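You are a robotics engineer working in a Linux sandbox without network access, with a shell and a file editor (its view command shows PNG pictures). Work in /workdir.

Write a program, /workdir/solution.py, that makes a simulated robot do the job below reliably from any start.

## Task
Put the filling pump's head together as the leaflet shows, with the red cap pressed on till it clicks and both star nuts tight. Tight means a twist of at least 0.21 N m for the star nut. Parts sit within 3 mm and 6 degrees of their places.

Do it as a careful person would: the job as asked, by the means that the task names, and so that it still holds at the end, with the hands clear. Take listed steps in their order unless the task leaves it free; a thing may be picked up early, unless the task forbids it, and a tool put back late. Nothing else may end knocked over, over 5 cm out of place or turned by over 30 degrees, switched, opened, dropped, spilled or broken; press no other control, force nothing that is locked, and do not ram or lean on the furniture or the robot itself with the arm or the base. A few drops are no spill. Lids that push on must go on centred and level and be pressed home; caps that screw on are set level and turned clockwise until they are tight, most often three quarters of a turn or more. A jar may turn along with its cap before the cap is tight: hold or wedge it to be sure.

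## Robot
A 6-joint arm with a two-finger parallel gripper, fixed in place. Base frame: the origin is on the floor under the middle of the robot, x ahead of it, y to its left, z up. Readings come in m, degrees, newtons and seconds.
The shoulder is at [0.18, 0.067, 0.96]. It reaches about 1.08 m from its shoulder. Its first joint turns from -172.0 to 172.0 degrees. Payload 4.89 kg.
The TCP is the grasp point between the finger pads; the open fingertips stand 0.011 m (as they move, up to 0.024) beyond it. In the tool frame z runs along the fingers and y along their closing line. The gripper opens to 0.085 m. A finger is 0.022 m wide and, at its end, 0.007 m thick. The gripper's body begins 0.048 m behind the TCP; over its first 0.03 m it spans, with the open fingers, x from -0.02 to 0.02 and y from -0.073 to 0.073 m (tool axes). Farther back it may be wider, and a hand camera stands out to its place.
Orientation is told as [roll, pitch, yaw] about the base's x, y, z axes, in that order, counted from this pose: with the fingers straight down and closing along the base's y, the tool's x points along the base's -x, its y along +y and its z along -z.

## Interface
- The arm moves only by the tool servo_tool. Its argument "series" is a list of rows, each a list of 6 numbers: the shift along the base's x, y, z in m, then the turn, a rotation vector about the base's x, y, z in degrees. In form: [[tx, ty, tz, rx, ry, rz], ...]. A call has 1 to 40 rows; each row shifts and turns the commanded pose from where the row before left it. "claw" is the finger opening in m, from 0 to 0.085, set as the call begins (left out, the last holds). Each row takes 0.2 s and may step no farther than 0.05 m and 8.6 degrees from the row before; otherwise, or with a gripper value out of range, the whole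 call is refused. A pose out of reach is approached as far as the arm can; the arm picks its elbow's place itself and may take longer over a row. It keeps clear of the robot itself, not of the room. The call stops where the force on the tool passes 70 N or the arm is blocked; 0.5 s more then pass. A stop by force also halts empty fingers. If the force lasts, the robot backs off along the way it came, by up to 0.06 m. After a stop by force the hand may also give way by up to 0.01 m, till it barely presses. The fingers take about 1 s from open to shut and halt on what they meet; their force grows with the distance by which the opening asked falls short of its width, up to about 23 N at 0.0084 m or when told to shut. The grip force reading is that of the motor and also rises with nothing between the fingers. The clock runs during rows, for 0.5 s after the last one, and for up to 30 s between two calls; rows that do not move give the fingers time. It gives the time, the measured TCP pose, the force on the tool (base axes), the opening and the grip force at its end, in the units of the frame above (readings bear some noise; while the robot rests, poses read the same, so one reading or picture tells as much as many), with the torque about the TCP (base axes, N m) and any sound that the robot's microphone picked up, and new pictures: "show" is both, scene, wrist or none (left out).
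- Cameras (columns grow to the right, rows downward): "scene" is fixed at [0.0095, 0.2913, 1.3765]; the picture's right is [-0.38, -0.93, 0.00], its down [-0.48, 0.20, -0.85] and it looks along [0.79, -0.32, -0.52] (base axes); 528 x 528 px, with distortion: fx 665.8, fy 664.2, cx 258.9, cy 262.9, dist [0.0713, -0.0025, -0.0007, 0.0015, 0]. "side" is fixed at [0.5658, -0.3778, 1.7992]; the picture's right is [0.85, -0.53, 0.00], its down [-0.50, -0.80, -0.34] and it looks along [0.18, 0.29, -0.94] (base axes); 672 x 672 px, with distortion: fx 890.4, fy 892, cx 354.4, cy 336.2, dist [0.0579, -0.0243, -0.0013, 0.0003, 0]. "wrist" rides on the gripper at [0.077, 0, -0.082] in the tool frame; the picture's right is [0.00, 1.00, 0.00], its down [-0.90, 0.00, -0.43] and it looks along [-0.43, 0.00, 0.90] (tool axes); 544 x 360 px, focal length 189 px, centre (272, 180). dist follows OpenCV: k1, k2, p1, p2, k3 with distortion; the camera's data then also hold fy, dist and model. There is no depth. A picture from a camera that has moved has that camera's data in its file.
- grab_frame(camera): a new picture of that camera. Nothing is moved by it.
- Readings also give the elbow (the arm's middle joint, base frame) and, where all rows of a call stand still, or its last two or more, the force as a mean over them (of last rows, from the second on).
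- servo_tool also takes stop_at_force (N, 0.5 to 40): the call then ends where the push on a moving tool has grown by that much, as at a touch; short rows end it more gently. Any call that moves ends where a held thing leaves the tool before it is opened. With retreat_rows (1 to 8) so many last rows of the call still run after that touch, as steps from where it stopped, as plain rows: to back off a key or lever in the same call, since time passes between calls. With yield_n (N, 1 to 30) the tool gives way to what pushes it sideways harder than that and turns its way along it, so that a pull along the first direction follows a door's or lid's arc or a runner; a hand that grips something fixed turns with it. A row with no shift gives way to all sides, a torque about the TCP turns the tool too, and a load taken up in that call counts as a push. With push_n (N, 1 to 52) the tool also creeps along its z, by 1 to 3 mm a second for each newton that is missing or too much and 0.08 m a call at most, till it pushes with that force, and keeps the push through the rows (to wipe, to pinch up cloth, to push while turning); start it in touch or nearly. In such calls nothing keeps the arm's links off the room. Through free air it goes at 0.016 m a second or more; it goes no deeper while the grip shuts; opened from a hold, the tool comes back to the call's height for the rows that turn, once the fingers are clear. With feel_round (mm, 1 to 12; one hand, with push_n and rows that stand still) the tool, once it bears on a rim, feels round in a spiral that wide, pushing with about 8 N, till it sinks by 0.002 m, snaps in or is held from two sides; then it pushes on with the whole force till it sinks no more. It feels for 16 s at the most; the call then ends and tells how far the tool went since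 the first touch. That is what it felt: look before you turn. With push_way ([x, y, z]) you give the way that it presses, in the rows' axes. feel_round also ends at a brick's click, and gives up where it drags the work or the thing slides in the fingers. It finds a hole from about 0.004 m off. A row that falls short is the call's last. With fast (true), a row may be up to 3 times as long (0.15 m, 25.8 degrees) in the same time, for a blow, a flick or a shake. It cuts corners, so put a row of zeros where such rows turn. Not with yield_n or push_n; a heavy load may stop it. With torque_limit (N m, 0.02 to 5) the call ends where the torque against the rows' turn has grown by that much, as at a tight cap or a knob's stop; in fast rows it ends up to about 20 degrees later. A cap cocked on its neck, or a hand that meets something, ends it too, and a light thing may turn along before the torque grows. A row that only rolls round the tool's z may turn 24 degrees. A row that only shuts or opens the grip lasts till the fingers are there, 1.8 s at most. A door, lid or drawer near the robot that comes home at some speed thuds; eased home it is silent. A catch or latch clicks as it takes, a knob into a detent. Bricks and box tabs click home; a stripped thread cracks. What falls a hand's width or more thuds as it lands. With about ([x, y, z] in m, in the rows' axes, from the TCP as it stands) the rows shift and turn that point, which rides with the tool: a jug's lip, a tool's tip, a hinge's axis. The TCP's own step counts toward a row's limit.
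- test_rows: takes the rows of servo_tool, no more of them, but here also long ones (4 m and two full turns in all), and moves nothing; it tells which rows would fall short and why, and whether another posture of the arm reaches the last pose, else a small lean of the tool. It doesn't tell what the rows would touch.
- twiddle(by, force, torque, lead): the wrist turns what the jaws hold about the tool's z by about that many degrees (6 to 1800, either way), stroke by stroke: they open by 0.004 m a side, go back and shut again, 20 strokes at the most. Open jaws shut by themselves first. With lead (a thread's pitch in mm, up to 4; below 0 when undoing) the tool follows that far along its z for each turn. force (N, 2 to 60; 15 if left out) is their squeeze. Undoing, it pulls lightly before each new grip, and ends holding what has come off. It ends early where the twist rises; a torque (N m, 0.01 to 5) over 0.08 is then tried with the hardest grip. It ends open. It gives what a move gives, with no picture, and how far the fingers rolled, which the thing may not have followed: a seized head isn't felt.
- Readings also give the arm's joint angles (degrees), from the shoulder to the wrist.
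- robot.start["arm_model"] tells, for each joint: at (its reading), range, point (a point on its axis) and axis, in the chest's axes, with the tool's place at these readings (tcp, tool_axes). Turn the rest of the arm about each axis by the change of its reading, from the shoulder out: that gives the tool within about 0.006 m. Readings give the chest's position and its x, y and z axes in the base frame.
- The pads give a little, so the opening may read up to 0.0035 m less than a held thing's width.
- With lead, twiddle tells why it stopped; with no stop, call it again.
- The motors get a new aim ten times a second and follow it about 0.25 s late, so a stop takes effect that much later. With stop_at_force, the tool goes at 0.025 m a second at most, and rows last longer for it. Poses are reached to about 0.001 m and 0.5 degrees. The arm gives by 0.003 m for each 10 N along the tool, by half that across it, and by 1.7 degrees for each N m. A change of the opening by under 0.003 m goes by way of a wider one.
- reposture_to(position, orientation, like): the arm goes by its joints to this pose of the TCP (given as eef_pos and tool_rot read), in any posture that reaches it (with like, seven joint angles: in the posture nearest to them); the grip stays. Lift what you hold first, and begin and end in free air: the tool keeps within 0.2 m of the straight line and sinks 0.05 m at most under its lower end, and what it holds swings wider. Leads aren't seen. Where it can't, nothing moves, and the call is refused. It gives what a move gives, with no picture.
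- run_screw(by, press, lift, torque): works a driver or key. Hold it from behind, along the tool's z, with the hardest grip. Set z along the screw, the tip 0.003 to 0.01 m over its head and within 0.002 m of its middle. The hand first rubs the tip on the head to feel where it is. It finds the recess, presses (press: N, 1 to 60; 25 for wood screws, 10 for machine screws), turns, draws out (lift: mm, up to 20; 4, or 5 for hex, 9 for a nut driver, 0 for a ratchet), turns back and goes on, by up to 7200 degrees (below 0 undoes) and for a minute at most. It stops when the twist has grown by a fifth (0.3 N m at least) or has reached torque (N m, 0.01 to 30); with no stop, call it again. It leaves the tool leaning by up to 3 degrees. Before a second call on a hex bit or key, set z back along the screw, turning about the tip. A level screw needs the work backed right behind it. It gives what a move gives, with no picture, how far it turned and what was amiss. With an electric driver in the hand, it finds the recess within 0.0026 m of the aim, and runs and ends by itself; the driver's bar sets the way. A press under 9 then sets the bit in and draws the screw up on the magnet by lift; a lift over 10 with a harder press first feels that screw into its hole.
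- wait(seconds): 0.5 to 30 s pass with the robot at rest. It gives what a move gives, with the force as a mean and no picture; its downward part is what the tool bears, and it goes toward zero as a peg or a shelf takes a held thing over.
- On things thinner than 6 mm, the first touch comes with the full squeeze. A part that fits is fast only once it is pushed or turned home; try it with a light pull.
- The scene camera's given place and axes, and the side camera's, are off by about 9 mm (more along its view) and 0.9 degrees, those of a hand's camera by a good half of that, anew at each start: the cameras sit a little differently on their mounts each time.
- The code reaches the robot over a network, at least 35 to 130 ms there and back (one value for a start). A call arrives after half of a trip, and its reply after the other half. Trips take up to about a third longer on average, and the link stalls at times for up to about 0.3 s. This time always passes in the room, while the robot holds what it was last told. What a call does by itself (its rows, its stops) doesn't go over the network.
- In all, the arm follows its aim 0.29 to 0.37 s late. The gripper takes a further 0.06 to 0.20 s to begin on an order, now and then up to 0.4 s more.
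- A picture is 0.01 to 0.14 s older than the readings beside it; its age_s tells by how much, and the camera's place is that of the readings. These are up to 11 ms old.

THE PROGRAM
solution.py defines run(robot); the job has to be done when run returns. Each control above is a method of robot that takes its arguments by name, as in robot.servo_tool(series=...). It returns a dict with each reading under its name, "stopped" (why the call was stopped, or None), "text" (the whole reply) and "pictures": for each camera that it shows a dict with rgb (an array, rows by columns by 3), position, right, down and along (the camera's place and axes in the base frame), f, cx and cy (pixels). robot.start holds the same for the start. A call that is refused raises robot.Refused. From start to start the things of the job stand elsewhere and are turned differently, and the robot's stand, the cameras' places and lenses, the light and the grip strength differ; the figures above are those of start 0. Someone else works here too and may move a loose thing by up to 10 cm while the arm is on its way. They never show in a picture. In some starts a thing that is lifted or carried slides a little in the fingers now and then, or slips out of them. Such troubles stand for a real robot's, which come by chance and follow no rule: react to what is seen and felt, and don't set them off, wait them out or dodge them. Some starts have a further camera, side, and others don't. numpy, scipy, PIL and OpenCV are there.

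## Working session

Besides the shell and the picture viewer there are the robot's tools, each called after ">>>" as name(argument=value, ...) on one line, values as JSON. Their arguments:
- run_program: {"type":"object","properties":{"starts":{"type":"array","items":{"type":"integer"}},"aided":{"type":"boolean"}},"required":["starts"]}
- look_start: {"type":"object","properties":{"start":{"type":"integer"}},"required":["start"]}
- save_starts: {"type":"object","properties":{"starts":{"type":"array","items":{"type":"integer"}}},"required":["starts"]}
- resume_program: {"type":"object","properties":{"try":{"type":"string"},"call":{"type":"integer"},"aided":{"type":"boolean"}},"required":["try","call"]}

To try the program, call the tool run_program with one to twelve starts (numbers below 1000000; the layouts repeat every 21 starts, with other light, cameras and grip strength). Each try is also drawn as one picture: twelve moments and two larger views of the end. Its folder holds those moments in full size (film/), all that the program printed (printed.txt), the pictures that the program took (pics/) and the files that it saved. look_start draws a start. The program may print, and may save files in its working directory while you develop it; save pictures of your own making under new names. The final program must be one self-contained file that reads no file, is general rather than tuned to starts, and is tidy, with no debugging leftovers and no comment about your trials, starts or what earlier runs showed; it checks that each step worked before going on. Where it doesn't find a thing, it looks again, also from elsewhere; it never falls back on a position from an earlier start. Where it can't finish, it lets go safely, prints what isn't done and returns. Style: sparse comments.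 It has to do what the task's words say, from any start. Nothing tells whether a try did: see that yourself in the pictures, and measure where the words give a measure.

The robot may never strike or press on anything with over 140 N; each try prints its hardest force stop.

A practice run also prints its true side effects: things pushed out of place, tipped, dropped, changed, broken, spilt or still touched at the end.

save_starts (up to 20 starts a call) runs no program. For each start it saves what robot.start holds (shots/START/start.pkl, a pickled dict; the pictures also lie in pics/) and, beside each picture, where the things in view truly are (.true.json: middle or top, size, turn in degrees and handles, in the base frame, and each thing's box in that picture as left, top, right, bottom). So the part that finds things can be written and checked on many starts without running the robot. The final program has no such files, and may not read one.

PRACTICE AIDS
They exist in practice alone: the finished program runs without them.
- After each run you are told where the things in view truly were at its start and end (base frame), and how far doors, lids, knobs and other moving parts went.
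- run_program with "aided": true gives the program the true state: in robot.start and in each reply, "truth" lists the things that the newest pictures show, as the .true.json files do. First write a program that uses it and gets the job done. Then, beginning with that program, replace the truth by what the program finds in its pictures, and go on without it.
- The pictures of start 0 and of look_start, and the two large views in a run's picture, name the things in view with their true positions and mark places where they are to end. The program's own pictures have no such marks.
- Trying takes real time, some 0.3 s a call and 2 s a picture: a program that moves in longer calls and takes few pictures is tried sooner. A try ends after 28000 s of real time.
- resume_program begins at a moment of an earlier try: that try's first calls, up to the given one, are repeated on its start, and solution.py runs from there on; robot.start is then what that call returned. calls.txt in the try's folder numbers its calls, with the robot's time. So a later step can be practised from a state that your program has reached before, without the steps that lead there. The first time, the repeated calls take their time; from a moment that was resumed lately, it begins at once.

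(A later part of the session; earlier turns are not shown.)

View /workdir/m_side.png

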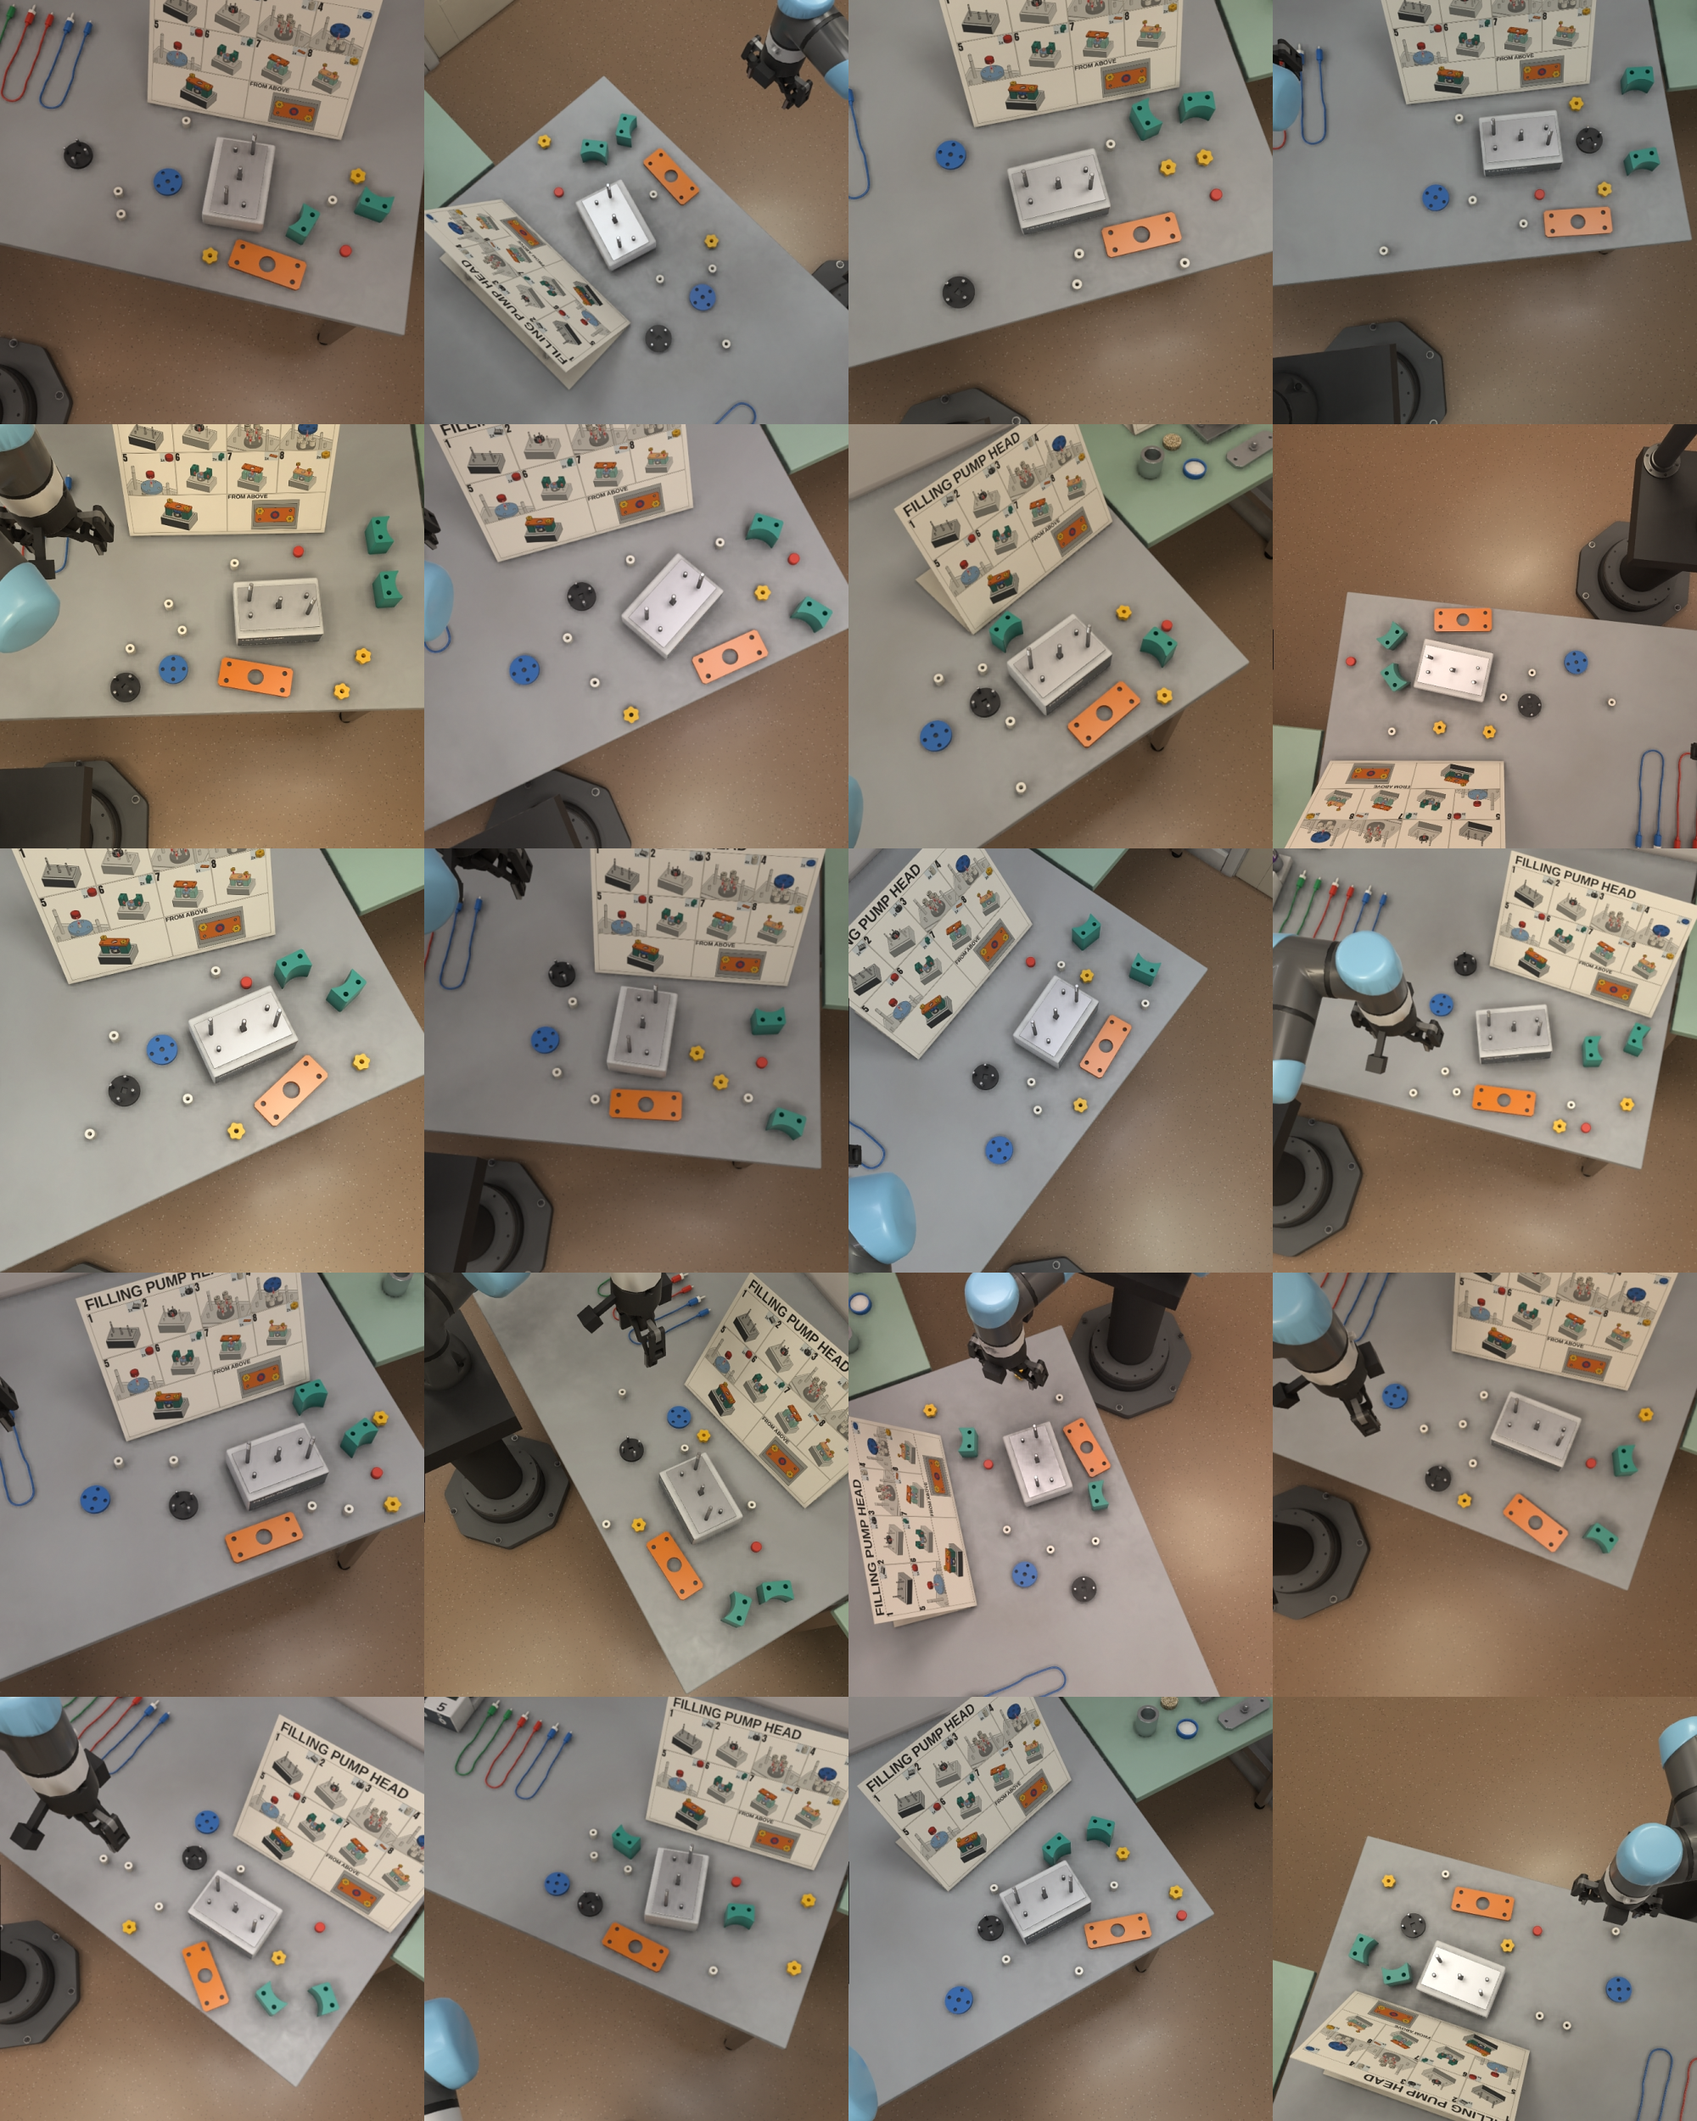

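View /workdir/m_scene.png

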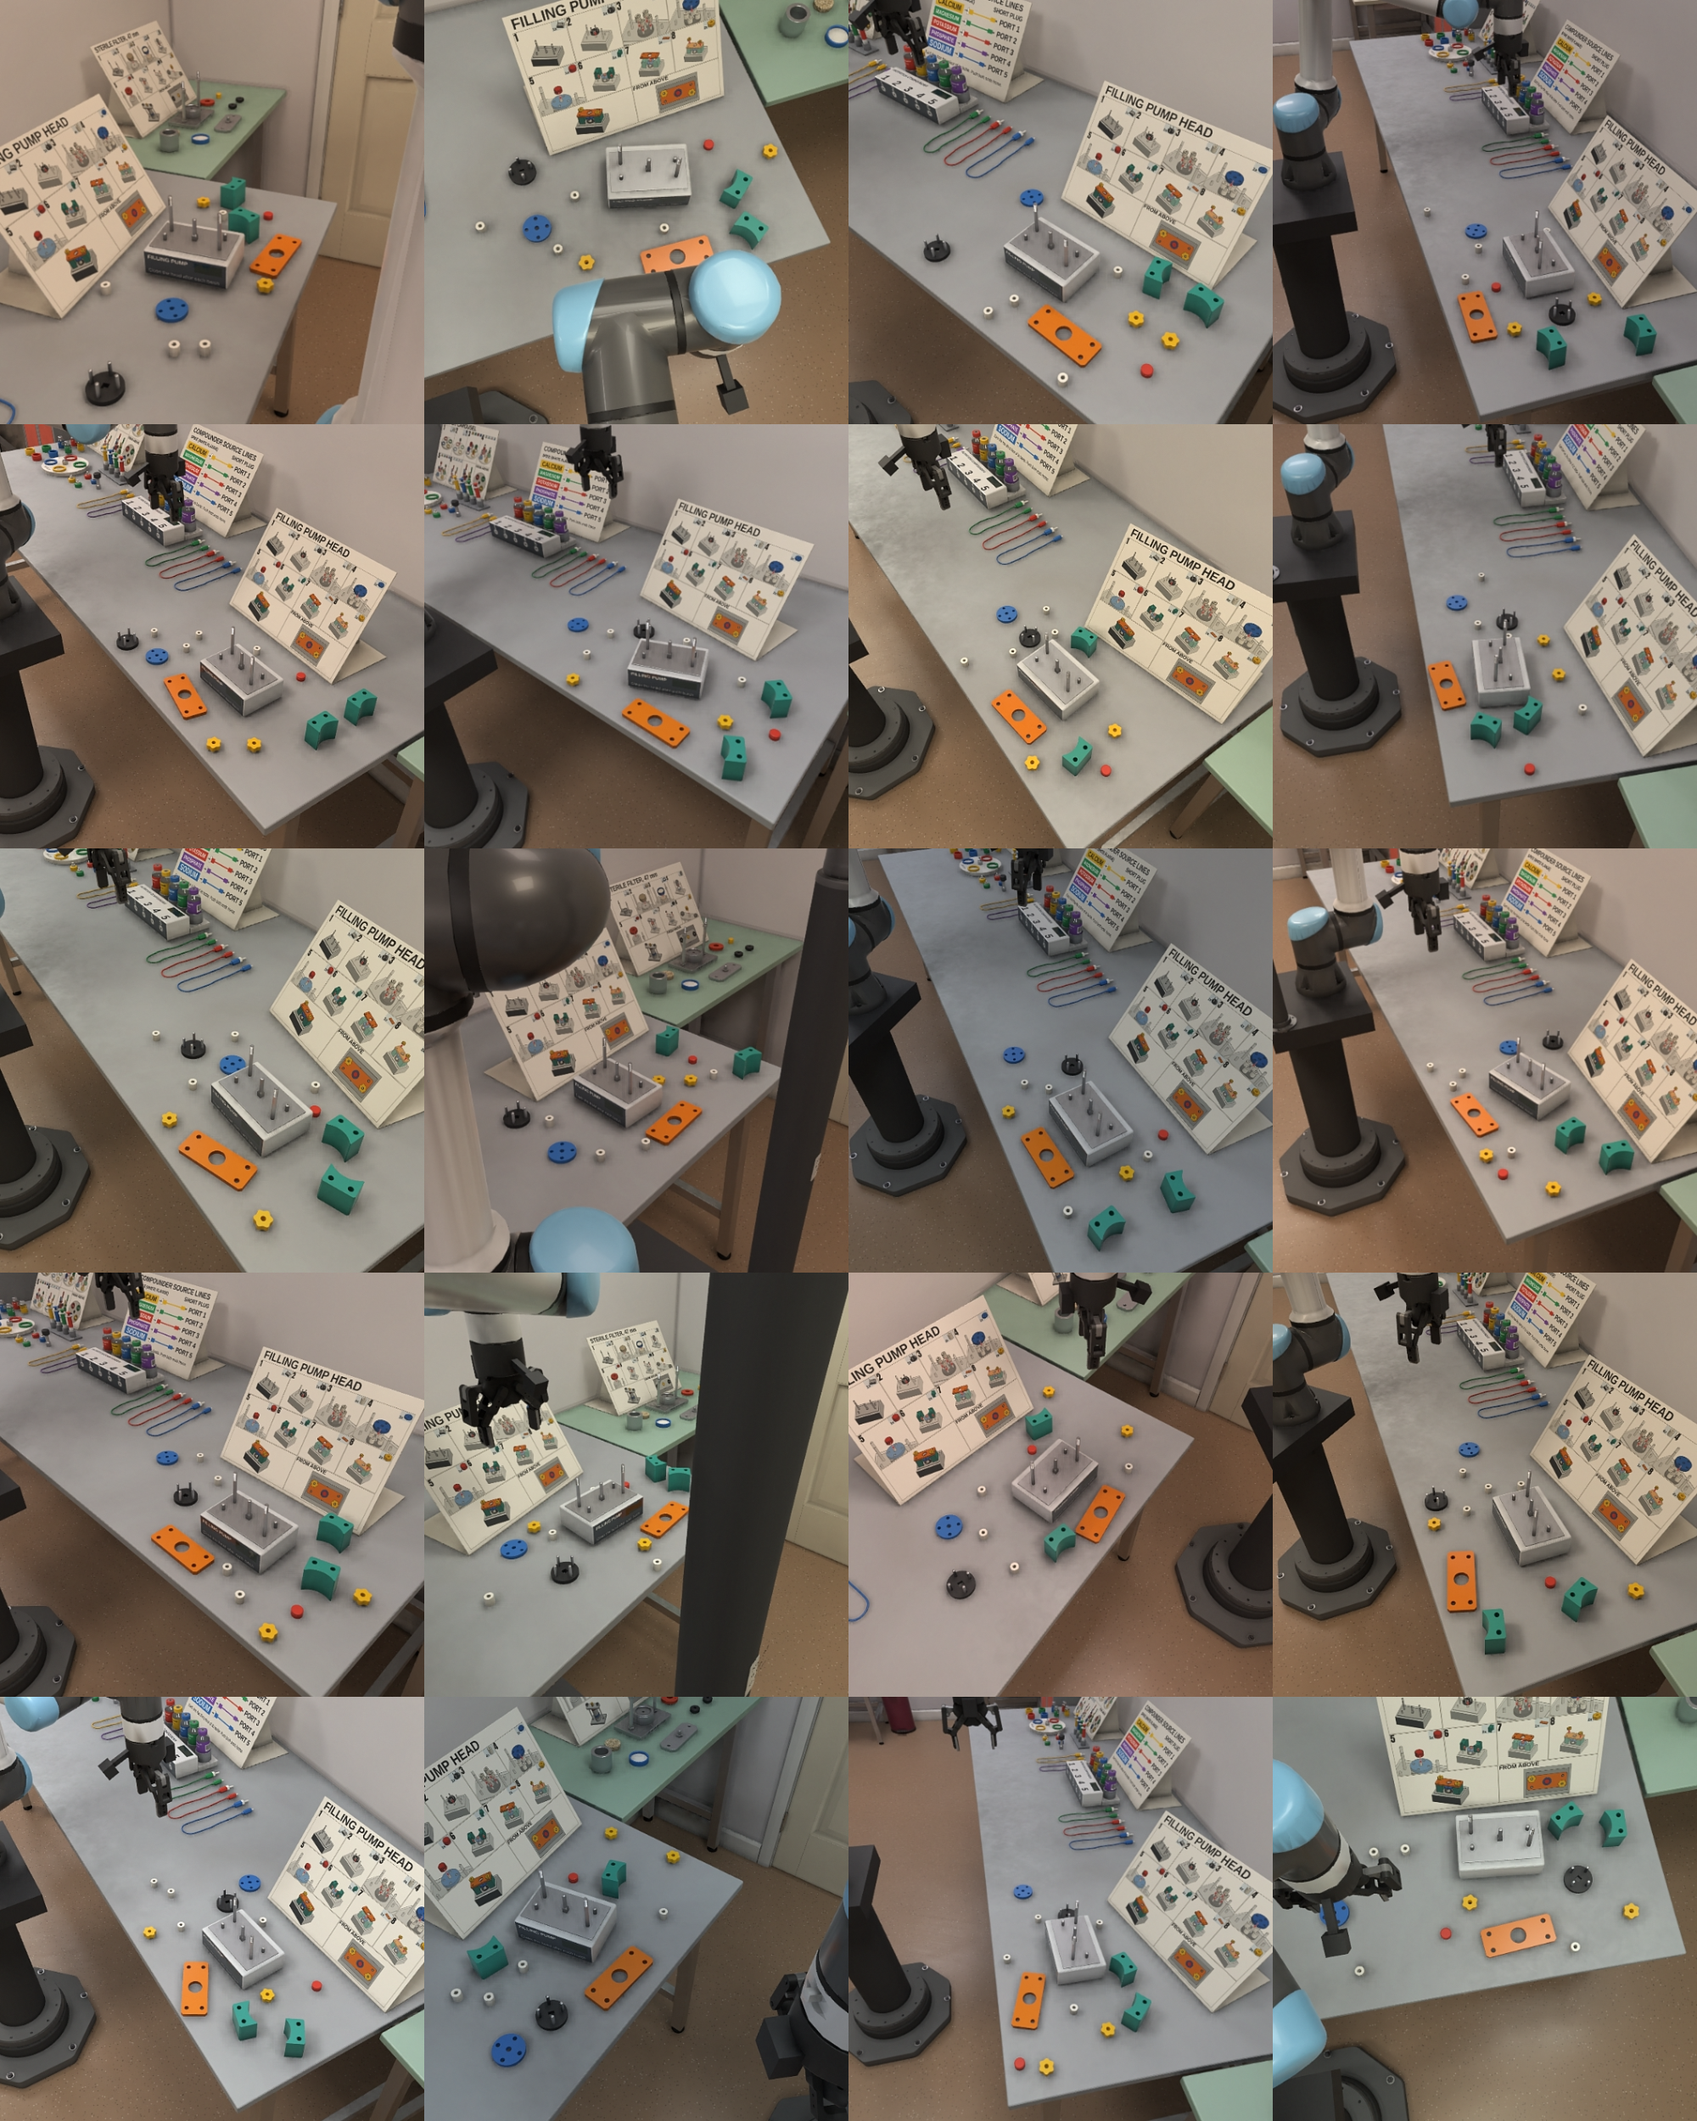

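```bash
cd /workdir; cat > t.py <<E
import json,numpy as np,glob
for s in range(20):
    T={}
    for c in ('side','scene','wrist'):
        for t in json.load(open(f'shots/{s}/pics/000_{c}.true.json'))['things']:
            T[(t['name'],tuple(t['centre']))]=t
    d=[t for t in T.values() if t['name']=='pump drive'][0]
    print(s,len(T),d['centre'],d['yaw'],d['size'],d['foot_top_z'], 'reach',max(round(np.hypot(*t['centre'][:2]),2) for t in T.values()),min(round(np.hypot(*t['centre'][:2]),2) for t in T.values()), set(tuple(t['size']) for t in T.values() if t['name'] in('pump rotor','track shoe','star nut')), set(t['tilt'] for t in T.values()))
    if s==0: print(set(k for t in T.values() for k in t))
E
python3 t.py; python3 -c "
import cv2,pickle
import numpy as np
o=[]
for s,c,b in ((2,'side',(150,0,530,210)),(4,'side',(180,0,560,210)),(12,'side',(120,0,500,270))):
    im=pickle.load(open(f'shots/{s}/start.pkl','rb'))['pictures'][c]['rgb'][:,:,::-1]
    o.append(cv2.resize(im[b[1]:b[3],b[0]:b[2]],None,fx=3,fy=3,interpolation=cv2.INTER_CUBIC))
cv2.imwrite('v.png',np.vstack(o[1:]))
"
```

```text
0 13 [0.831, -0.019, 0.811] -132.0 [0.17, 0.12, 0.142] [0.74, 0.882] reach 1.06 0.61 {(0.032, 0.028, 0.017), (0.038, 0.058, 0.056), (0.058, 0.058, 0.038)} {0}
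{'name', 'yaw', 'size', 'centre', 'tilt', 'foot_top_z', 'box'}
1 13 [0.457, -0.65, 0.811] -105.0 [0.17, 0.12, 0.142] [0.74, 0.882] reach 1.02 0.55 {(0.032, 0.028, 0.017), (0.038, 0.058, 0.056), (0.058, 0.058, 0.038)} {0}Traceback (most recent call last):
  File "/workdir/t.py", line 8, in <module>
    print(s,len(T),d['centre'],d['yaw'],d['size'],d['foot_top_z'], 'reach',max(round(np.hypot(*t['centre'][:2]),2) for t in T.values()),min(round(np.hypot(*t['centre'][:2]),2) for t in T.values()), set(tuple(t['size']) for t in T.values() if t['name'] in('pump rotor','track shoe','star nut')), set(t['tilt'] for t in T.values()))
                                                                                                                                                                                                                                                                                                       ~~~^^^^^^^^^^^^^^^^^^^^^^^^^^^^^^^
  File "/workdir/t.py", line 8, in <genexpr>
    print(s,len(T),d['centre'],d['yaw'],d['size'],d['foot_top_z'], 'reach',max(round(np.hypot(*t['centre'][:2]),2) for t in T.values()),min(round(np.hypot(*t['centre'][:2]),2) for t in T.values()), set(tuple(t['size']) for t in T.values() if t['name'] in('pump rotor','track shoe','star nut')), set(t['tilt'] for t in T.values()))
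                                                                                                                                                                                                                                                                                                           ~^^^^^^^^
KeyError: 'tilt'
```

View /workdir/v.png

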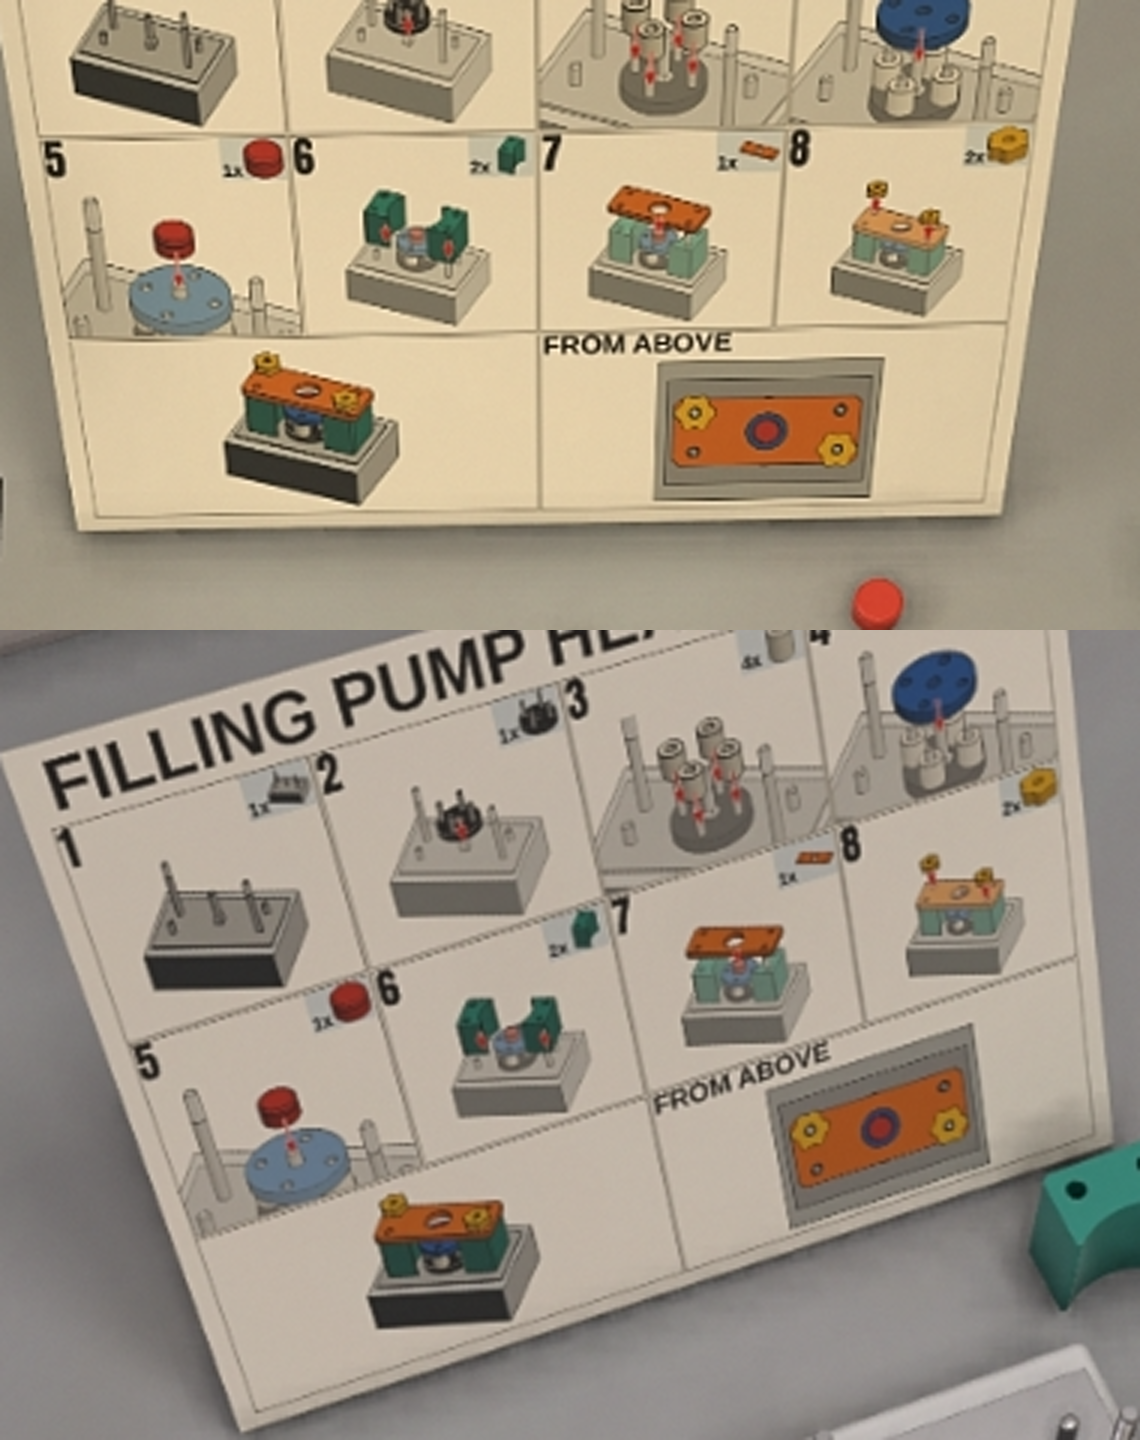

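```bash
cd /workdir; cat > t.py <<E
import json,numpy as np,glob
for s in range(20):
    T={}
    for c in ('side','scene','wrist'):
        for t in json.load(open(f'shots/{s}/pics/000_{c}.true.json'))['things']:
            T[(t['name'],tuple(t['centre']))]=t
    d=[t for t in T.values() if t['name']=='pump drive'][0]
    print(s,len(T),d['centre'],d['yaw'],d['foot_top_z'], 'reach',max(round(np.hypot(*t['centre'][:2]),2) for t in T.values()),min(round(np.hypot(*t['centre'][:2]),2) for t in T.values()), len(set(tuple(t['size']) for t in T.values())), set(t.get('tilt') for t in T.values()), set(t['name'] for t in T.values() if 'tilt' not in t))
E
python3 t.py
```

```text
0 13 [0.831, -0.019, 0.811] -132.0 [0.74, 0.882] reach 1.06 0.61 8 {0} set()
1 13 [0.457, -0.65, 0.811] -105.0 [0.74, 0.882] reach 1.02 0.55 8 {0} set()Traceback (most recent call last):
  File "/workdir/t.py", line 8, in <module>
    print(s,len(T),d['centre'],d['yaw'],d['foot_top_z'], 'reach',max(round(np.hypot(*t['centre'][:2]),2) for t in T.values()),min(round(np.hypot(*t['centre'][:2]),2) for t in T.values()), len(set(tuple(t['size']) for t in T.values())), set(t.get('tilt') for t in T.values()), set(t['name'] for t in T.values() if 'tilt' not in t))
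                                                                                                                                                                                                ~~~^^^^^^^^^^^^^^^^^^^^^^^^^^^^^^^^^^^^^^
  File "/workdir/t.py", line 8, in <genexpr>
    print(s,len(T),d['centre'],d['yaw'],d['foot_top_z'], 'reach',max(round(np.hypot(*t['centre'][:2]),2) for t in T.values()),min(round(np.hypot(*t['centre'][:2]),2) for t in T.values()), len(set(tuple(t['size']) for t in T.values())), set(t.get('tilt') for t in T.values()), set(t['name'] for t in T.values() if 'tilt' not in t))
                                                                                                                                                                                                          ~^^^^^^^^
KeyError: 'size'
```

>>> look_start(start=20)

```text
t: 0.0
eef_pos: [0.3447, -0.3148, 1.1321]
tool_rot: [-0.1, 0.0, 0.1]
contact_force: [0.2, -0.2, -0.5]
wrist_torque: [-0.01, 0.0, -0.03]
grip_width: 0.0853
finger_force: 0.0
joint angles: [-66.3, -12.1, 0.0, 102.3, 90.2, 90.0, -66.4]
elbow: [0.0264, 0.083, 1.3728]
chest position: [0.0001, 0.0, 0.9601]
chest axes: [[1.0, 0.0004, 0.0], [-0.0004, 1.0, 0.0], [0.0, 0.0, 1.0]]
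pictures: runs/002_start20/pics/000_scene.png, runs/002_start20/pics/000_wrist.png, runs/002_start20/pics/000_side.png
```

```bash
cd /workdir; cat > t.py <<E
import json,numpy as np,glob
for s in range(20):
    T={};O=[]
    for c in ('side','scene','wrist'):
        for t in json.load(open(f'shots/{s}/pics/000_{c}.true.json'))['things']:
            if 'size' in t: T[(t['name'],tuple(t['centre']))]=t
            else: O.append(t)
    d=[t for t in T.values() if t['name']=='pump drive'][0]
    print(s,len(T),d['centre'],d['yaw'],d['foot_top_z'], 'reach',max(round(np.hypot(*t['centre'][:2]),2) for t in T.values()),min(round(np.hypot(*t['centre'][:2]),2) for t in T.values()), len(set(tuple(t['size']) for t in T.values())),str(O[:1])[:200])
E
python3 t.py
```

```text
0 13 [0.831, -0.019, 0.811] -132.0 [0.74, 0.882] reach 1.06 0.61 8 []
1 13 [0.457, -0.65, 0.811] -105.0 [0.74, 0.882] reach 1.02 0.55 8 []
2 14 [0.52, -0.438, 0.811] -91.0 [0.74, 0.882] reach 0.96 0.44 9 [{'name': 'red source line', 'centre': [0.705, 0.024, 0.743], 'corners': [[0.619, 0.037, 0.742], [0.619, 0.005, 0.742], [0.808, 0.003, 0.746], [0.802, 0.047, 0.747]], 'top_z': 0.747}]
3 14 [0.556, -0.521, 0.811] -90.0 [0.74, 0.882] reach 1.04 0.41 9 [{'name': 'blue source line', 'centre': [0.705, -0.065, 0.743], 'corners': [[0.624, -0.045, 0.742], [0.626, -0.084, 0.742], [0.808, -0.087, 0.746], [0.802, -0.043, 0.747]], 'top_z': 0.747, 'box': [43,
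4 14 [0.456, -0.581, 0.811] -88.0 [0.74, 0.882] reach 1.02 0.42 9 [{'name': 'blue source line', 'centre': [0.655, -0.115, 0.743], 'corners': [[0.574, -0.095, 0.742], [0.576, -0.135, 0.742], [0.758, -0.137, 0.746], [0.752, -0.093, 0.747]], 'top_z': 0.747, 'box': [71,
5 14 [0.396, -0.565, 0.811] -67.0 [0.74, 0.882] reach 0.92 0.47 9 [{'name': 'blue source line', 'centre': [0.605, -0.115, 0.743], 'corners': [[0.524, -0.095, 0.742], [0.526, -0.134, 0.742], [0.708, -0.137, 0.746], [0.702, -0.093, 0.747]], 'top_z': 0.747, 'box': [-3,
6 13 [0.509, -0.585, 0.811] -84.0 [0.74, 0.882] reach 0.95 0.53 8 [{'name': 'blue source line', 'centre': [0.705, -0.115, 0.743], 'corners': [[0.624, -0.095, 0.742], [0.626, -0.134, 0.742], [0.808, -0.137, 0.746], [0.802, -0.093, 0.747]], 'top_z': 0.747}]
7 14 [0.479, -0.617, 0.811] -96.0 [0.74, 0.882] reach 1.0 0.53 9 [{'name': 'blue source line', 'centre': [0.705, -0.115, 0.743], 'corners': [[0.624, -0.095, 0.742], [0.626, -0.134, 0.742], [0.808, -0.137, 0.746], [0.802, -0.093, 0.747]], 'top_z': 0.747, 'box': [578
8 13 [0.465, -0.69, 0.811] -90.0 [0.74, 0.882] reach 1.02 0.55 8 [{'name': 'blue source line', 'centre': [0.655, -0.215, 0.743], 'corners': [[0.574, -0.195, 0.742], [0.576, -0.234, 0.742], [0.758, -0.237, 0.746], [0.752, -0.193, 0.747]], 'top_z': 0.747}]
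9 14 [0.448, -0.492, 0.811] 177.0 [0.74, 0.882] reach 0.9 0.48 9 [{'name': 'blue source line', 'centre': [0.605, -0.065, 0.743], 'corners': [[0.524, -0.045, 0.742], [0.526, -0.084, 0.742], [0.708, -0.087, 0.746], [0.702, -0.043, 0.747]], 'top_z': 0.747, 'box': [22,
10 14 [0.806, -0.159, 0.811] -40.0 [0.74, 0.882] reach 1.05 0.54 9 [{'name': 'blue source line', 'centre': [0.615, 0.311, 0.743], 'corners': [[0.544, 0.268, 0.742], [0.573, 0.241, 0.742], [0.704, 0.368, 0.746], [0.668, 0.395, 0.747]], 'top_z': 0.747, 'box': [0, 431, 
11 13 [0.442, -0.658, 0.811] -70.0 [0.74, 0.882] reach 1.07 0.53 8 []
12 13 [0.445, -0.656, 0.811] -90.0 [0.74, 0.882] reach 1.03 0.6 8 [{'name': 'blue source line', 'centre': [0.655, -0.165, 0.743], 'corners': [[0.574, -0.145, 0.742], [0.576, -0.184, 0.742], [0.758, -0.187, 0.746], [0.752, -0.143, 0.747]], 'top_z': 0.747, 'box': [-3,
13 14 [0.437, -0.586, 0.811] -93.0 [0.74, 0.882] reach 0.96 0.49 9 [{'name': 'blue source line', 'centre': [0.605, -0.115, 0.743], 'corners': [[0.524, -0.095, 0.742], [0.526, -0.135, 0.742], [0.708, -0.137, 0.746], [0.702, -0.093, 0.747]], 'top_z': 0.747, 'box': [323
14 14 [0.682, -0.024, 0.811] -137.0 [0.74, 0.882] reach 0.96 0.51 9 []
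15 13 [0.824, -0.099, 0.811] -46.0 [0.74, 0.882] reach 1.09 0.58 8 []
16 13 [0.517, -0.6, 0.811] -86.0 [0.74, 0.882] reach 0.98 0.52 8 []
17 13 [0.646, -0.395, 0.811] 149.0 [0.74, 0.882] reach 0.9 0.6 8 []
18 13 [0.39, 0.665, 0.811] 0.0 [0.74, 0.882] reach 0.96 0.58 8 []
19 13 [0.541, -0.589, 0.811] 84.0 [0.74, 0.882] reach 0.98 0.44 8 []
```

View /workdir/runs/002_start20/pics/000_side.png

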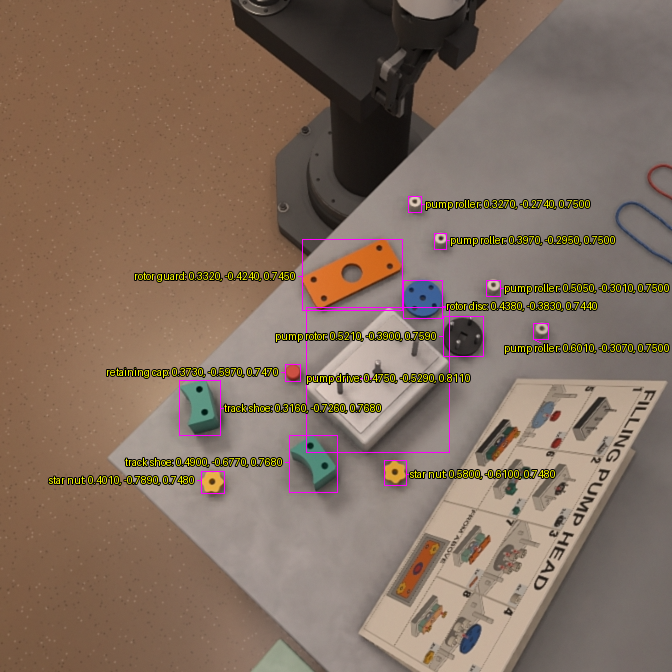

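```bash
cd /workdir; mkdir -p dev; cat > dev/base0.py <<'E'
import numpy as np, pickle, time
from scipy.spatial.transform import Rotation as Rot
R0 = np.diag([-1., 1., -1.])
def ori(yaw, tilt=0.0):
    return Rot.from_euler('z', yaw, degrees=True).as_matrix() @ Rot.from_euler('y', tilt, degrees=True).as_matrix() @ R0
class Arm:
    def __init__(s, robot):
        s.r = robot; s.take(robot.start); s.cp = s.p.copy(); s.cR = s.R.copy(); s.log=[]
    def take(s, d):
        s.d = d; s.p = np.array(d['eef_pos']); s.R = Rot.from_euler('xyz', d['tool_rot'], degrees=True).as_matrix() @ R0
        return d
    def go(s, p, R=None, step=0.04, rot=8, hold=1, rel=False, **kw):
        p = np.array(p, float); R = s.cR if R is None else R
        p0, Ra = (s.p, s.R) if rel else (s.cp, s.cR)
        dp = p - p0; rv = Rot.from_matrix(R @ Ra.T).as_rotvec(degrees=True)
        n = int(max(1, np.ceil(np.linalg.norm(dp) / step), np.ceil(np.linalg.norm(rv) / rot)))
        rows = [list(dp / n) + list(rv / n)] * n + [[0] * 6] * hold
        s.take(s.r.servo_tool(series=rows, **kw)); s.cp, s.cR = p, R
        print('go', np.round(p, 4), 'err mm', np.round((s.p - p) * 1000, 1), 'rot', np.round(Rot.from_matrix(s.R @ R.T).as_rotvec(degrees=True), 2), 'F', s.d['contact_force'], 't', s.d['t'], s.d['stopped'])
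        return s.d
E
cat dev/base0.py > solution.py; cat >> solution.py <<'E'
def run(robot):
    a = Arm(robot); T = robot.start['truth']; out = []
    import os; print(os.getcwd(), os.listdir('.'))
    def snap(tag):
        d = robot.grab_frame(camera='wrist'); out.append((tag, d, a.d)); 
        if len(out)==1: print({k:v for k,v in d.items() if k!='pictures'})
    dr = [t for t in T if t['name'] == 'pump drive'][0]; c = np.array(dr['centre'])
    az = np.degrees(np.arctan2(c[1], c[0] - .06))
    a.go([*a.p[:2], 1.05], a.R)
    for dy in (0, -60, 60):
        a.go([c[0], c[1], 0.95], ori(az + dy)); snap('drive')
        a.go([c[0], c[1], 0.905], ori(az + dy)); snap('drive')
    a.go([c[0], c[1], 0.95], ori(az))
    done = set()
    for t in T:
        if t['name'] in done or t['name'] == 'pump drive' or 'size' not in t or 'line' in t['name']: continue
        done.add(t['name']); p = np.array(t['centre']); top = t['foot_top_z'][1]
        az = np.degrees(np.arctan2(p[1], p[0] - .06))
        a.go([p[0], p[1], 0.93], ori(az))
        a.go([p[0], p[1], top + .03], ori(az)); snap(t['name'])
        a.go([p[0], p[1], 0.93], ori(az))
    pickle.dump(out, open('out.pkl', 'wb'))
E
```

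```text
(no output)
```

>>> run_program(starts=[2], aided=true)

```text
start 2: the program ran to its end; ended at 61 s after 42 calls; force stops 0; side effects: none; picture: runs/003_start2/film.png
truly, at the start (base frame, m): pump drive middle [0.52, -0.438, 0.811], turned -91.0 degrees; pump rotor middle [0.388, -0.212, 0.759], turned -53.0 degrees; pump roller middle [0.344, -0.426, 0.75], turned -127.0 degrees; pump roller middle [0.59, -0.561, 0.75], turned 10.0 degrees; pump roller middle [0.33, -0.628, 0.75], turned -28.0 degrees; pump roller middle [0.397, -0.444, 0.75], turned -38.0 degrees; rotor disc middle [0.654, -0.254, 0.744], turned 62.0 degrees; track shoe middle [0.617, -0.638, 0.768], turned 100.0 degrees; track shoe middle [0.616, -0.742, 0.768], turned -10.0 degrees; rotor guard middle [0.404, -0.568, 0.745], turned -92.0 degrees; retaining cap middle [0.441, -0.729, 0.747], turned 152.0 degrees; star nut middle [0.517, -0.656, 0.748], turned -26.0 degrees; star nut middle [0.518, -0.73, 0.748], turned 0.0 degrees; red source line middle [0.705, 0.024, 0.743]; blue source line middle [0.705, -0.065, 0.743]; red line plug middle [0.831, 0.003, 0.746], turned -90.0 degrees
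truly, at the end (base frame, m): pump drive middle [0.52, -0.438, 0.811], turned -91.0 degrees; pump rotor middle [0.388, -0.212, 0.759], turned -53.0 degrees; pump roller middle [0.344, -0.426, 0.75], turned -127.0 degrees; pump roller middle [0.59, -0.561, 0.75], turned 10.0 degrees; pump roller middle [0.33, -0.628, 0.75], turned -28.0 degrees; pump roller middle [0.397, -0.444, 0.75], turned -38.0 degrees; rotor disc middle [0.654, -0.254, 0.744], turned 62.0 degrees; track shoe middle [0.617, -0.638, 0.768], turned 100.0 degrees; track shoe middle [0.616, -0.742, 0.768], turned -10.0 degrees; rotor guard middle [0.404, -0.568, 0.745], turned -92.0 degrees; retaining cap middle [0.441, -0.729, 0.747], turned 152.0 degrees; star nut middle [0.517, -0.656, 0.748], turned -26.0 degrees; star nut middle [0.518, -0.73, 0.748], turned 0.0 degrees; pump leaflet middle [0.784, -0.527, 0.873], turned -93.0 degrees
438  0.95 ] err mm [-0.1 -0.6  0.8] rot [-0.07 -0.12 -0.1 ] F [1.3, 0.3, 0.3] t 14.4 None
go [ 0.52  -0.438  0.905] err mm [-0.3 -0.7  1.3] rot [ 0.   0.  -0.2] F [-0.1, -0.4, -0.8] t 15.9 None
go [ 0.52  -0.438  0.95 ] err mm [-0.5 -0.1  0. ] rot [-0.36  0.06 -0.  ] F [-1.0, -0.6, 1.3] t 18.7 None
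go [ 0.388 -0.212  0.93 ] err mm [-0.2  0.2 -0.9] rot [ 0.    0.   -0.02] F [0.4, -0.6, 0.7] t 21.1 None
go [ 0.388 -0.212  0.808] err mm [ 0.2  0.  -0.8] rot [ 0.14  0.03 -0.02] F [0.4, 0.9, -1.5] t 22.9 None
go [ 0.388 -0.212  0.93 ] err mm [-0.1  1.3 -1.5] rot [ 0.14  0.03 -0.02] F [-1.6, 0.2, 0.0] t 24.8 None
go [ 0.344 -0.426  0.93 ] err mm [-0.5 -2.3 -1.2] rot [0.03 0.14 0.21] F [-0.2, 1.4, -0.2] t 27.0 None
go [ 0.344 -0.426  0.79 ] err mm [ 0.  -1.   0.6] rot [0.03 0.14 0.21] F [-0.3, 0.5, 0.1] t 28.8 None
go [ 0.344 -0.426  0.93 ] err mm [0.  0.5 1.5] rot [-0.11  0.17  0.21] F [0.6, -0.3, -0.3] t 30.7 None
go [ 0.654 -0.254  0.93 ] err mm [-1.5 -0.6 -1.8] rot [0.22 0.01 0.05] F [-0.6, 0.4, -0.2] t 33.5 None
go [ 0.654 -0.254  0.779] err mm [-1.6 -0.2 -2.9] rot [-0.04 -0.09  0.05] F [0.6, -0.1, -0.2] t 35.3 None
go [ 0.654 -0.254  0.93 ] err mm [-1.7 -2.6  0.2] rot [-0.04 -0.09  0.05] F [-0.5, 0.2, 0.0] t 37.2 None
go [ 0.617 -0.638  0.93 ] err mm [-1.9 -0.7 -1.4] rot [ 0.14 -0.01 -0.02] F [-0.3, 0.0, -0.2] t 40.2 None
go [ 0.617 -0.638  0.826] err mm [-1.6 -0.5 -1.1] rot [ 0.07 -0.08 -0.02] F [0.4, 0.6, 0.0] t 41.8 None
go [ 0.617 -0.638  0.93 ] err mm [-0.1 -0.6 -0.6] rot [ 0.07 -0.08 -0.02] F [0.5, -0.4, -0.4] t 43.5 None
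go [ 0.404 -0.568  0.93 ] err mm [-1.8  1.2  0.7] rot [-0.07 -0.27  0.2 ] F [0.2, 0.1, 0.1] t 45.7 None
go [ 0.404 -0.568  0.78 ] err mm [-0.3  0.   0.7] rot [-0.03 -0.14  0.3 ] F [-0.3, -0.6, 0.4] t 47.5 None
go [ 0.404 -0.568  0.93 ] err mm [-1.6 -0.6 -0.7] rot [-0.03 -0.14  0.3 ] F [-0.8, -0.4, 0.2] t 49.4 None
go [ 0.441 -0.729  0.93 ] err mm [-1.7 -0.8  0.1] rot [ 0.05 -0.09  0.01] F [-0.4, -0.5, -0.5] t 51.4 None
go [ 0.441 -0.729  0.783] err mm [ 0.3 -2.1 -1.1] rot [ 0.05 -0.09  0.01] F [-0.6, 0.3, 0.9] t 53.2 None
go [ 0.441 -0.729  0.93 ] err mm [-0.8 -0.4  0.1] rot [ 0.05 -0.09  0.01] F [-0.3, -0.2, 0.1] t 55.1 None
go [ 0.517 -0.656  0.93 ] err mm [-1.8  0.7  0.7] rot [ 0.06 -0.08  0.04] F [1.4, 0.2, 0.4] t 56.9 None
go [ 0.517 -0.656  0.787] err mm [-0.2  0.2  0.9] rot [ 0.06 -0.08  0.04] F [0.4, 0.0, 0.2] t 58.7 None
go [ 0.517 -0.656  0.93 ] err mm [ 0.4  0.4 -1.2] rot [ 0.06 -0.08  0.04] F [-0.5, 0.4, 0.3] t 60.6 None
```

```bash
cd /workdir; ls runs/003_start2 runs/003_start2/pics; head -c 2500 runs/003_start2/printed.txt; head -20 runs/003_start2/calls.txt; python3 -c "
import cv2,pickle,numpy as np
o=pickle.load(open('runs/003_start2/out.pkl','rb'))
ims=[d['pictures']['wrist']['rgb'][:,:,::-1] for _,d,_ in o]
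cv2.imwrite('v.png',np.vstack([np.hstack(ims[i:i+3]) for i in (0,3)]))
c=[cv2.resize(im[130:330,172:372],None,fx=2.5,fy=2.5,interpolation=cv2.INTER_CUBIC) for im in ims[5:]]
cv2.imwrite('v2.png',np.vstack([np.hstack(c[i:i+4]) for i in (0,4)]))
"
```

```text
runs/003_start2:
calls.txt
film
film.png
out.pkl
pics
printed.txt
solution.py

runs/003_start2/pics:
000_scene.json
000_scene.png
000_side.json
000_side.png
000_wrist.json
000_wrist.png
003_wrist.json
003_wrist.png
006_wrist.json
006_wrist.png
008_wrist.json
008_wrist.png
010_wrist.json
010_wrist.png
013_wrist.json
013_wrist.png
015_wrist.json
015_wrist.png
020_wrist.json
020_wrist.png
025_wrist.json
025_wrist.png
030_wrist.json
030_wrist.png
035_wrist.json
035_wrist.png
040_wrist.json
040_wrist.png
045_wrist.json
045_wrist.png
050_wrist.json
050_wrist.png
/workdir/runs/003_start2 ['.link', 'solution.py', 'printed.txt', 'pics']
go [0.5606 0.0043 1.05  ] err mm [-0.3  0.5  0.1] rot [0. 0. 0.] F [0.1, -0.6, 0.0] t 1.2 None
go [ 0.52  -0.438  0.95 ] err mm [ 0.6 -2.4  0. ] rot [0.21 0.08 0.1 ] F [0.3, 0.9, -0.4] t 4.6 None
{'stopped': None, 'text': 'taken', 'taken': '', 'truth': [{'name': 'pump drive', 'centre': [0.52, -0.438, 0.811], 'size': [0.17, 0.12, 0.142], 'yaw': -91.0, 'tilt': 0, 'foot_top_z': [0.74, 0.882]}, {'name': 'pump rotor', 'centre': [0.388, -0.212, 0.759], 'size': [0.058, 0.058, 0.038], 'yaw': -53.0, 'tilt': 0, 'foot_top_z': [0.74, 0.778]}, {'name': 'pump roller', 'centre': [0.344, -0.426, 0.75], 'size': [0.018, 0.018, 0.02], 'yaw': -127.0, 'tilt': 0, 'foot_top_z': [0.74, 0.76]}, {'name': 'pump roller', 'centre': [0.59, -0.561, 0.75], 'size': [0.018, 0.018, 0.02], 'yaw': 10.0, 'tilt': 0, 'foot_top_z': [0.74, 0.76]}, {'name': 'pump roller', 'centre': [0.33, -0.628, 0.75], 'size': [0.018, 0.018, 0.02], 'yaw':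 -28.0, 'tilt': 0, 'foot_top_z': [0.74, 0.76]}, {'name': 'pump roller', 'centre': [0.397, -0.444, 0.75], 'size': [0.018, 0.018, 0.02], 'yaw': -38.0, 'tilt': 0, 'foot_top_z': [0.74, 0.76]}, {'name': 'rotor disc', 'centre': [0.654, -0.254, 0.744], 'size': [0.058, 0.058, 0.009], 'yaw': 62.0, 'tilt': 0, 'foot_top_z': [0.74, 0.749]}, {'name': 'track shoe', 'centre': [0.617, -0.638, 0.768], 'size': [0.038, 0.058, 0.056], 'yaw': 100.0, 'tilt': 0, 'foot_top_z': [0.74, 0.796]}, {'name': 'track shoe', 'centre': [0.616, -0.742, 0.768], 'size': [0.038, 0.058, 0.056], 'yaw': -10.0, 'tilt': 0, 'foot_top_z': [0.74, 0.796]}, {'name': 'rotor guard', 'centre': [0.404, -0.568, 0.745], 'size': [0.144, 0.058, 0.01], 'yaw': -92.0, 'tilt': 0, 'foot_top_z': [0.74, 0.75]}, {'name': 'retaining cap', 'centre': [0.441, -0.729, 0.747], 'size': [0.022, 0.022, 0.014], 'yaw': 152.0, 'tilt': 0, 'foot_top_z': [0.74, 0.753]}, {'name': 'star nut', 'centre': [0.517, -0.656, 0.748], 'size': [0.032, 0.028, 0.017], 'yaw': -26.0, 'tilt': 0, 'foot_top_z': [0.74, 0.757]}, {'name': 'star nut', 'centre': [0.518, -0.73, 0.748], 'size': [0.032, 0.028, 0.017], 'yaw': 0.0, 'tilt': 0, 'foot_top_z': [0.74, 0.757]}, {'name': 'pump leaflet', 'centre': [0.784, -0.527, 0.873], 'size': [0.42, 0.193, 0.265], 'yaw': -93.0, 'tilt': 0, 'foot_top_z': [0.74, 1.005]}]}
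go [ 0.52  -0.438  0.905] err mm [ 0.1 -1.8  0.9] rot [0.21 0.08 0.2 ] F [0.1, 0.1, 0.2] t 6.1 None
go [ 0.52  -0.438  0.95 ] err mm [ 0.3 -1.   0.2] rot [-0.02 -0.1   0.2 ] F [0.9, 0.2, 01 1.2 s servo_tool
2 4.6 s servo_tool
3 4.7 s grab_frame
4 6.1 s servo_tool
5 6.2 s grab_frame
6 8.8 s servo_tool
7 8.9 s grab_frame
8 10.3 s servo_tool
9 10.4 s grab_frame
10 14.4 s servo_tool
11 14.6 s grab_frame
12 15.9 s servo_tool
13 16.1 s grab_frame
14 18.7 s servo_tool
15 21.1 s servo_tool
16 22.9 s servo_tool
17 23.0 s grab_frame
18 24.8 s servo_tool
19 27.0 s servo_tool
20 28.8 s servo_tool
```

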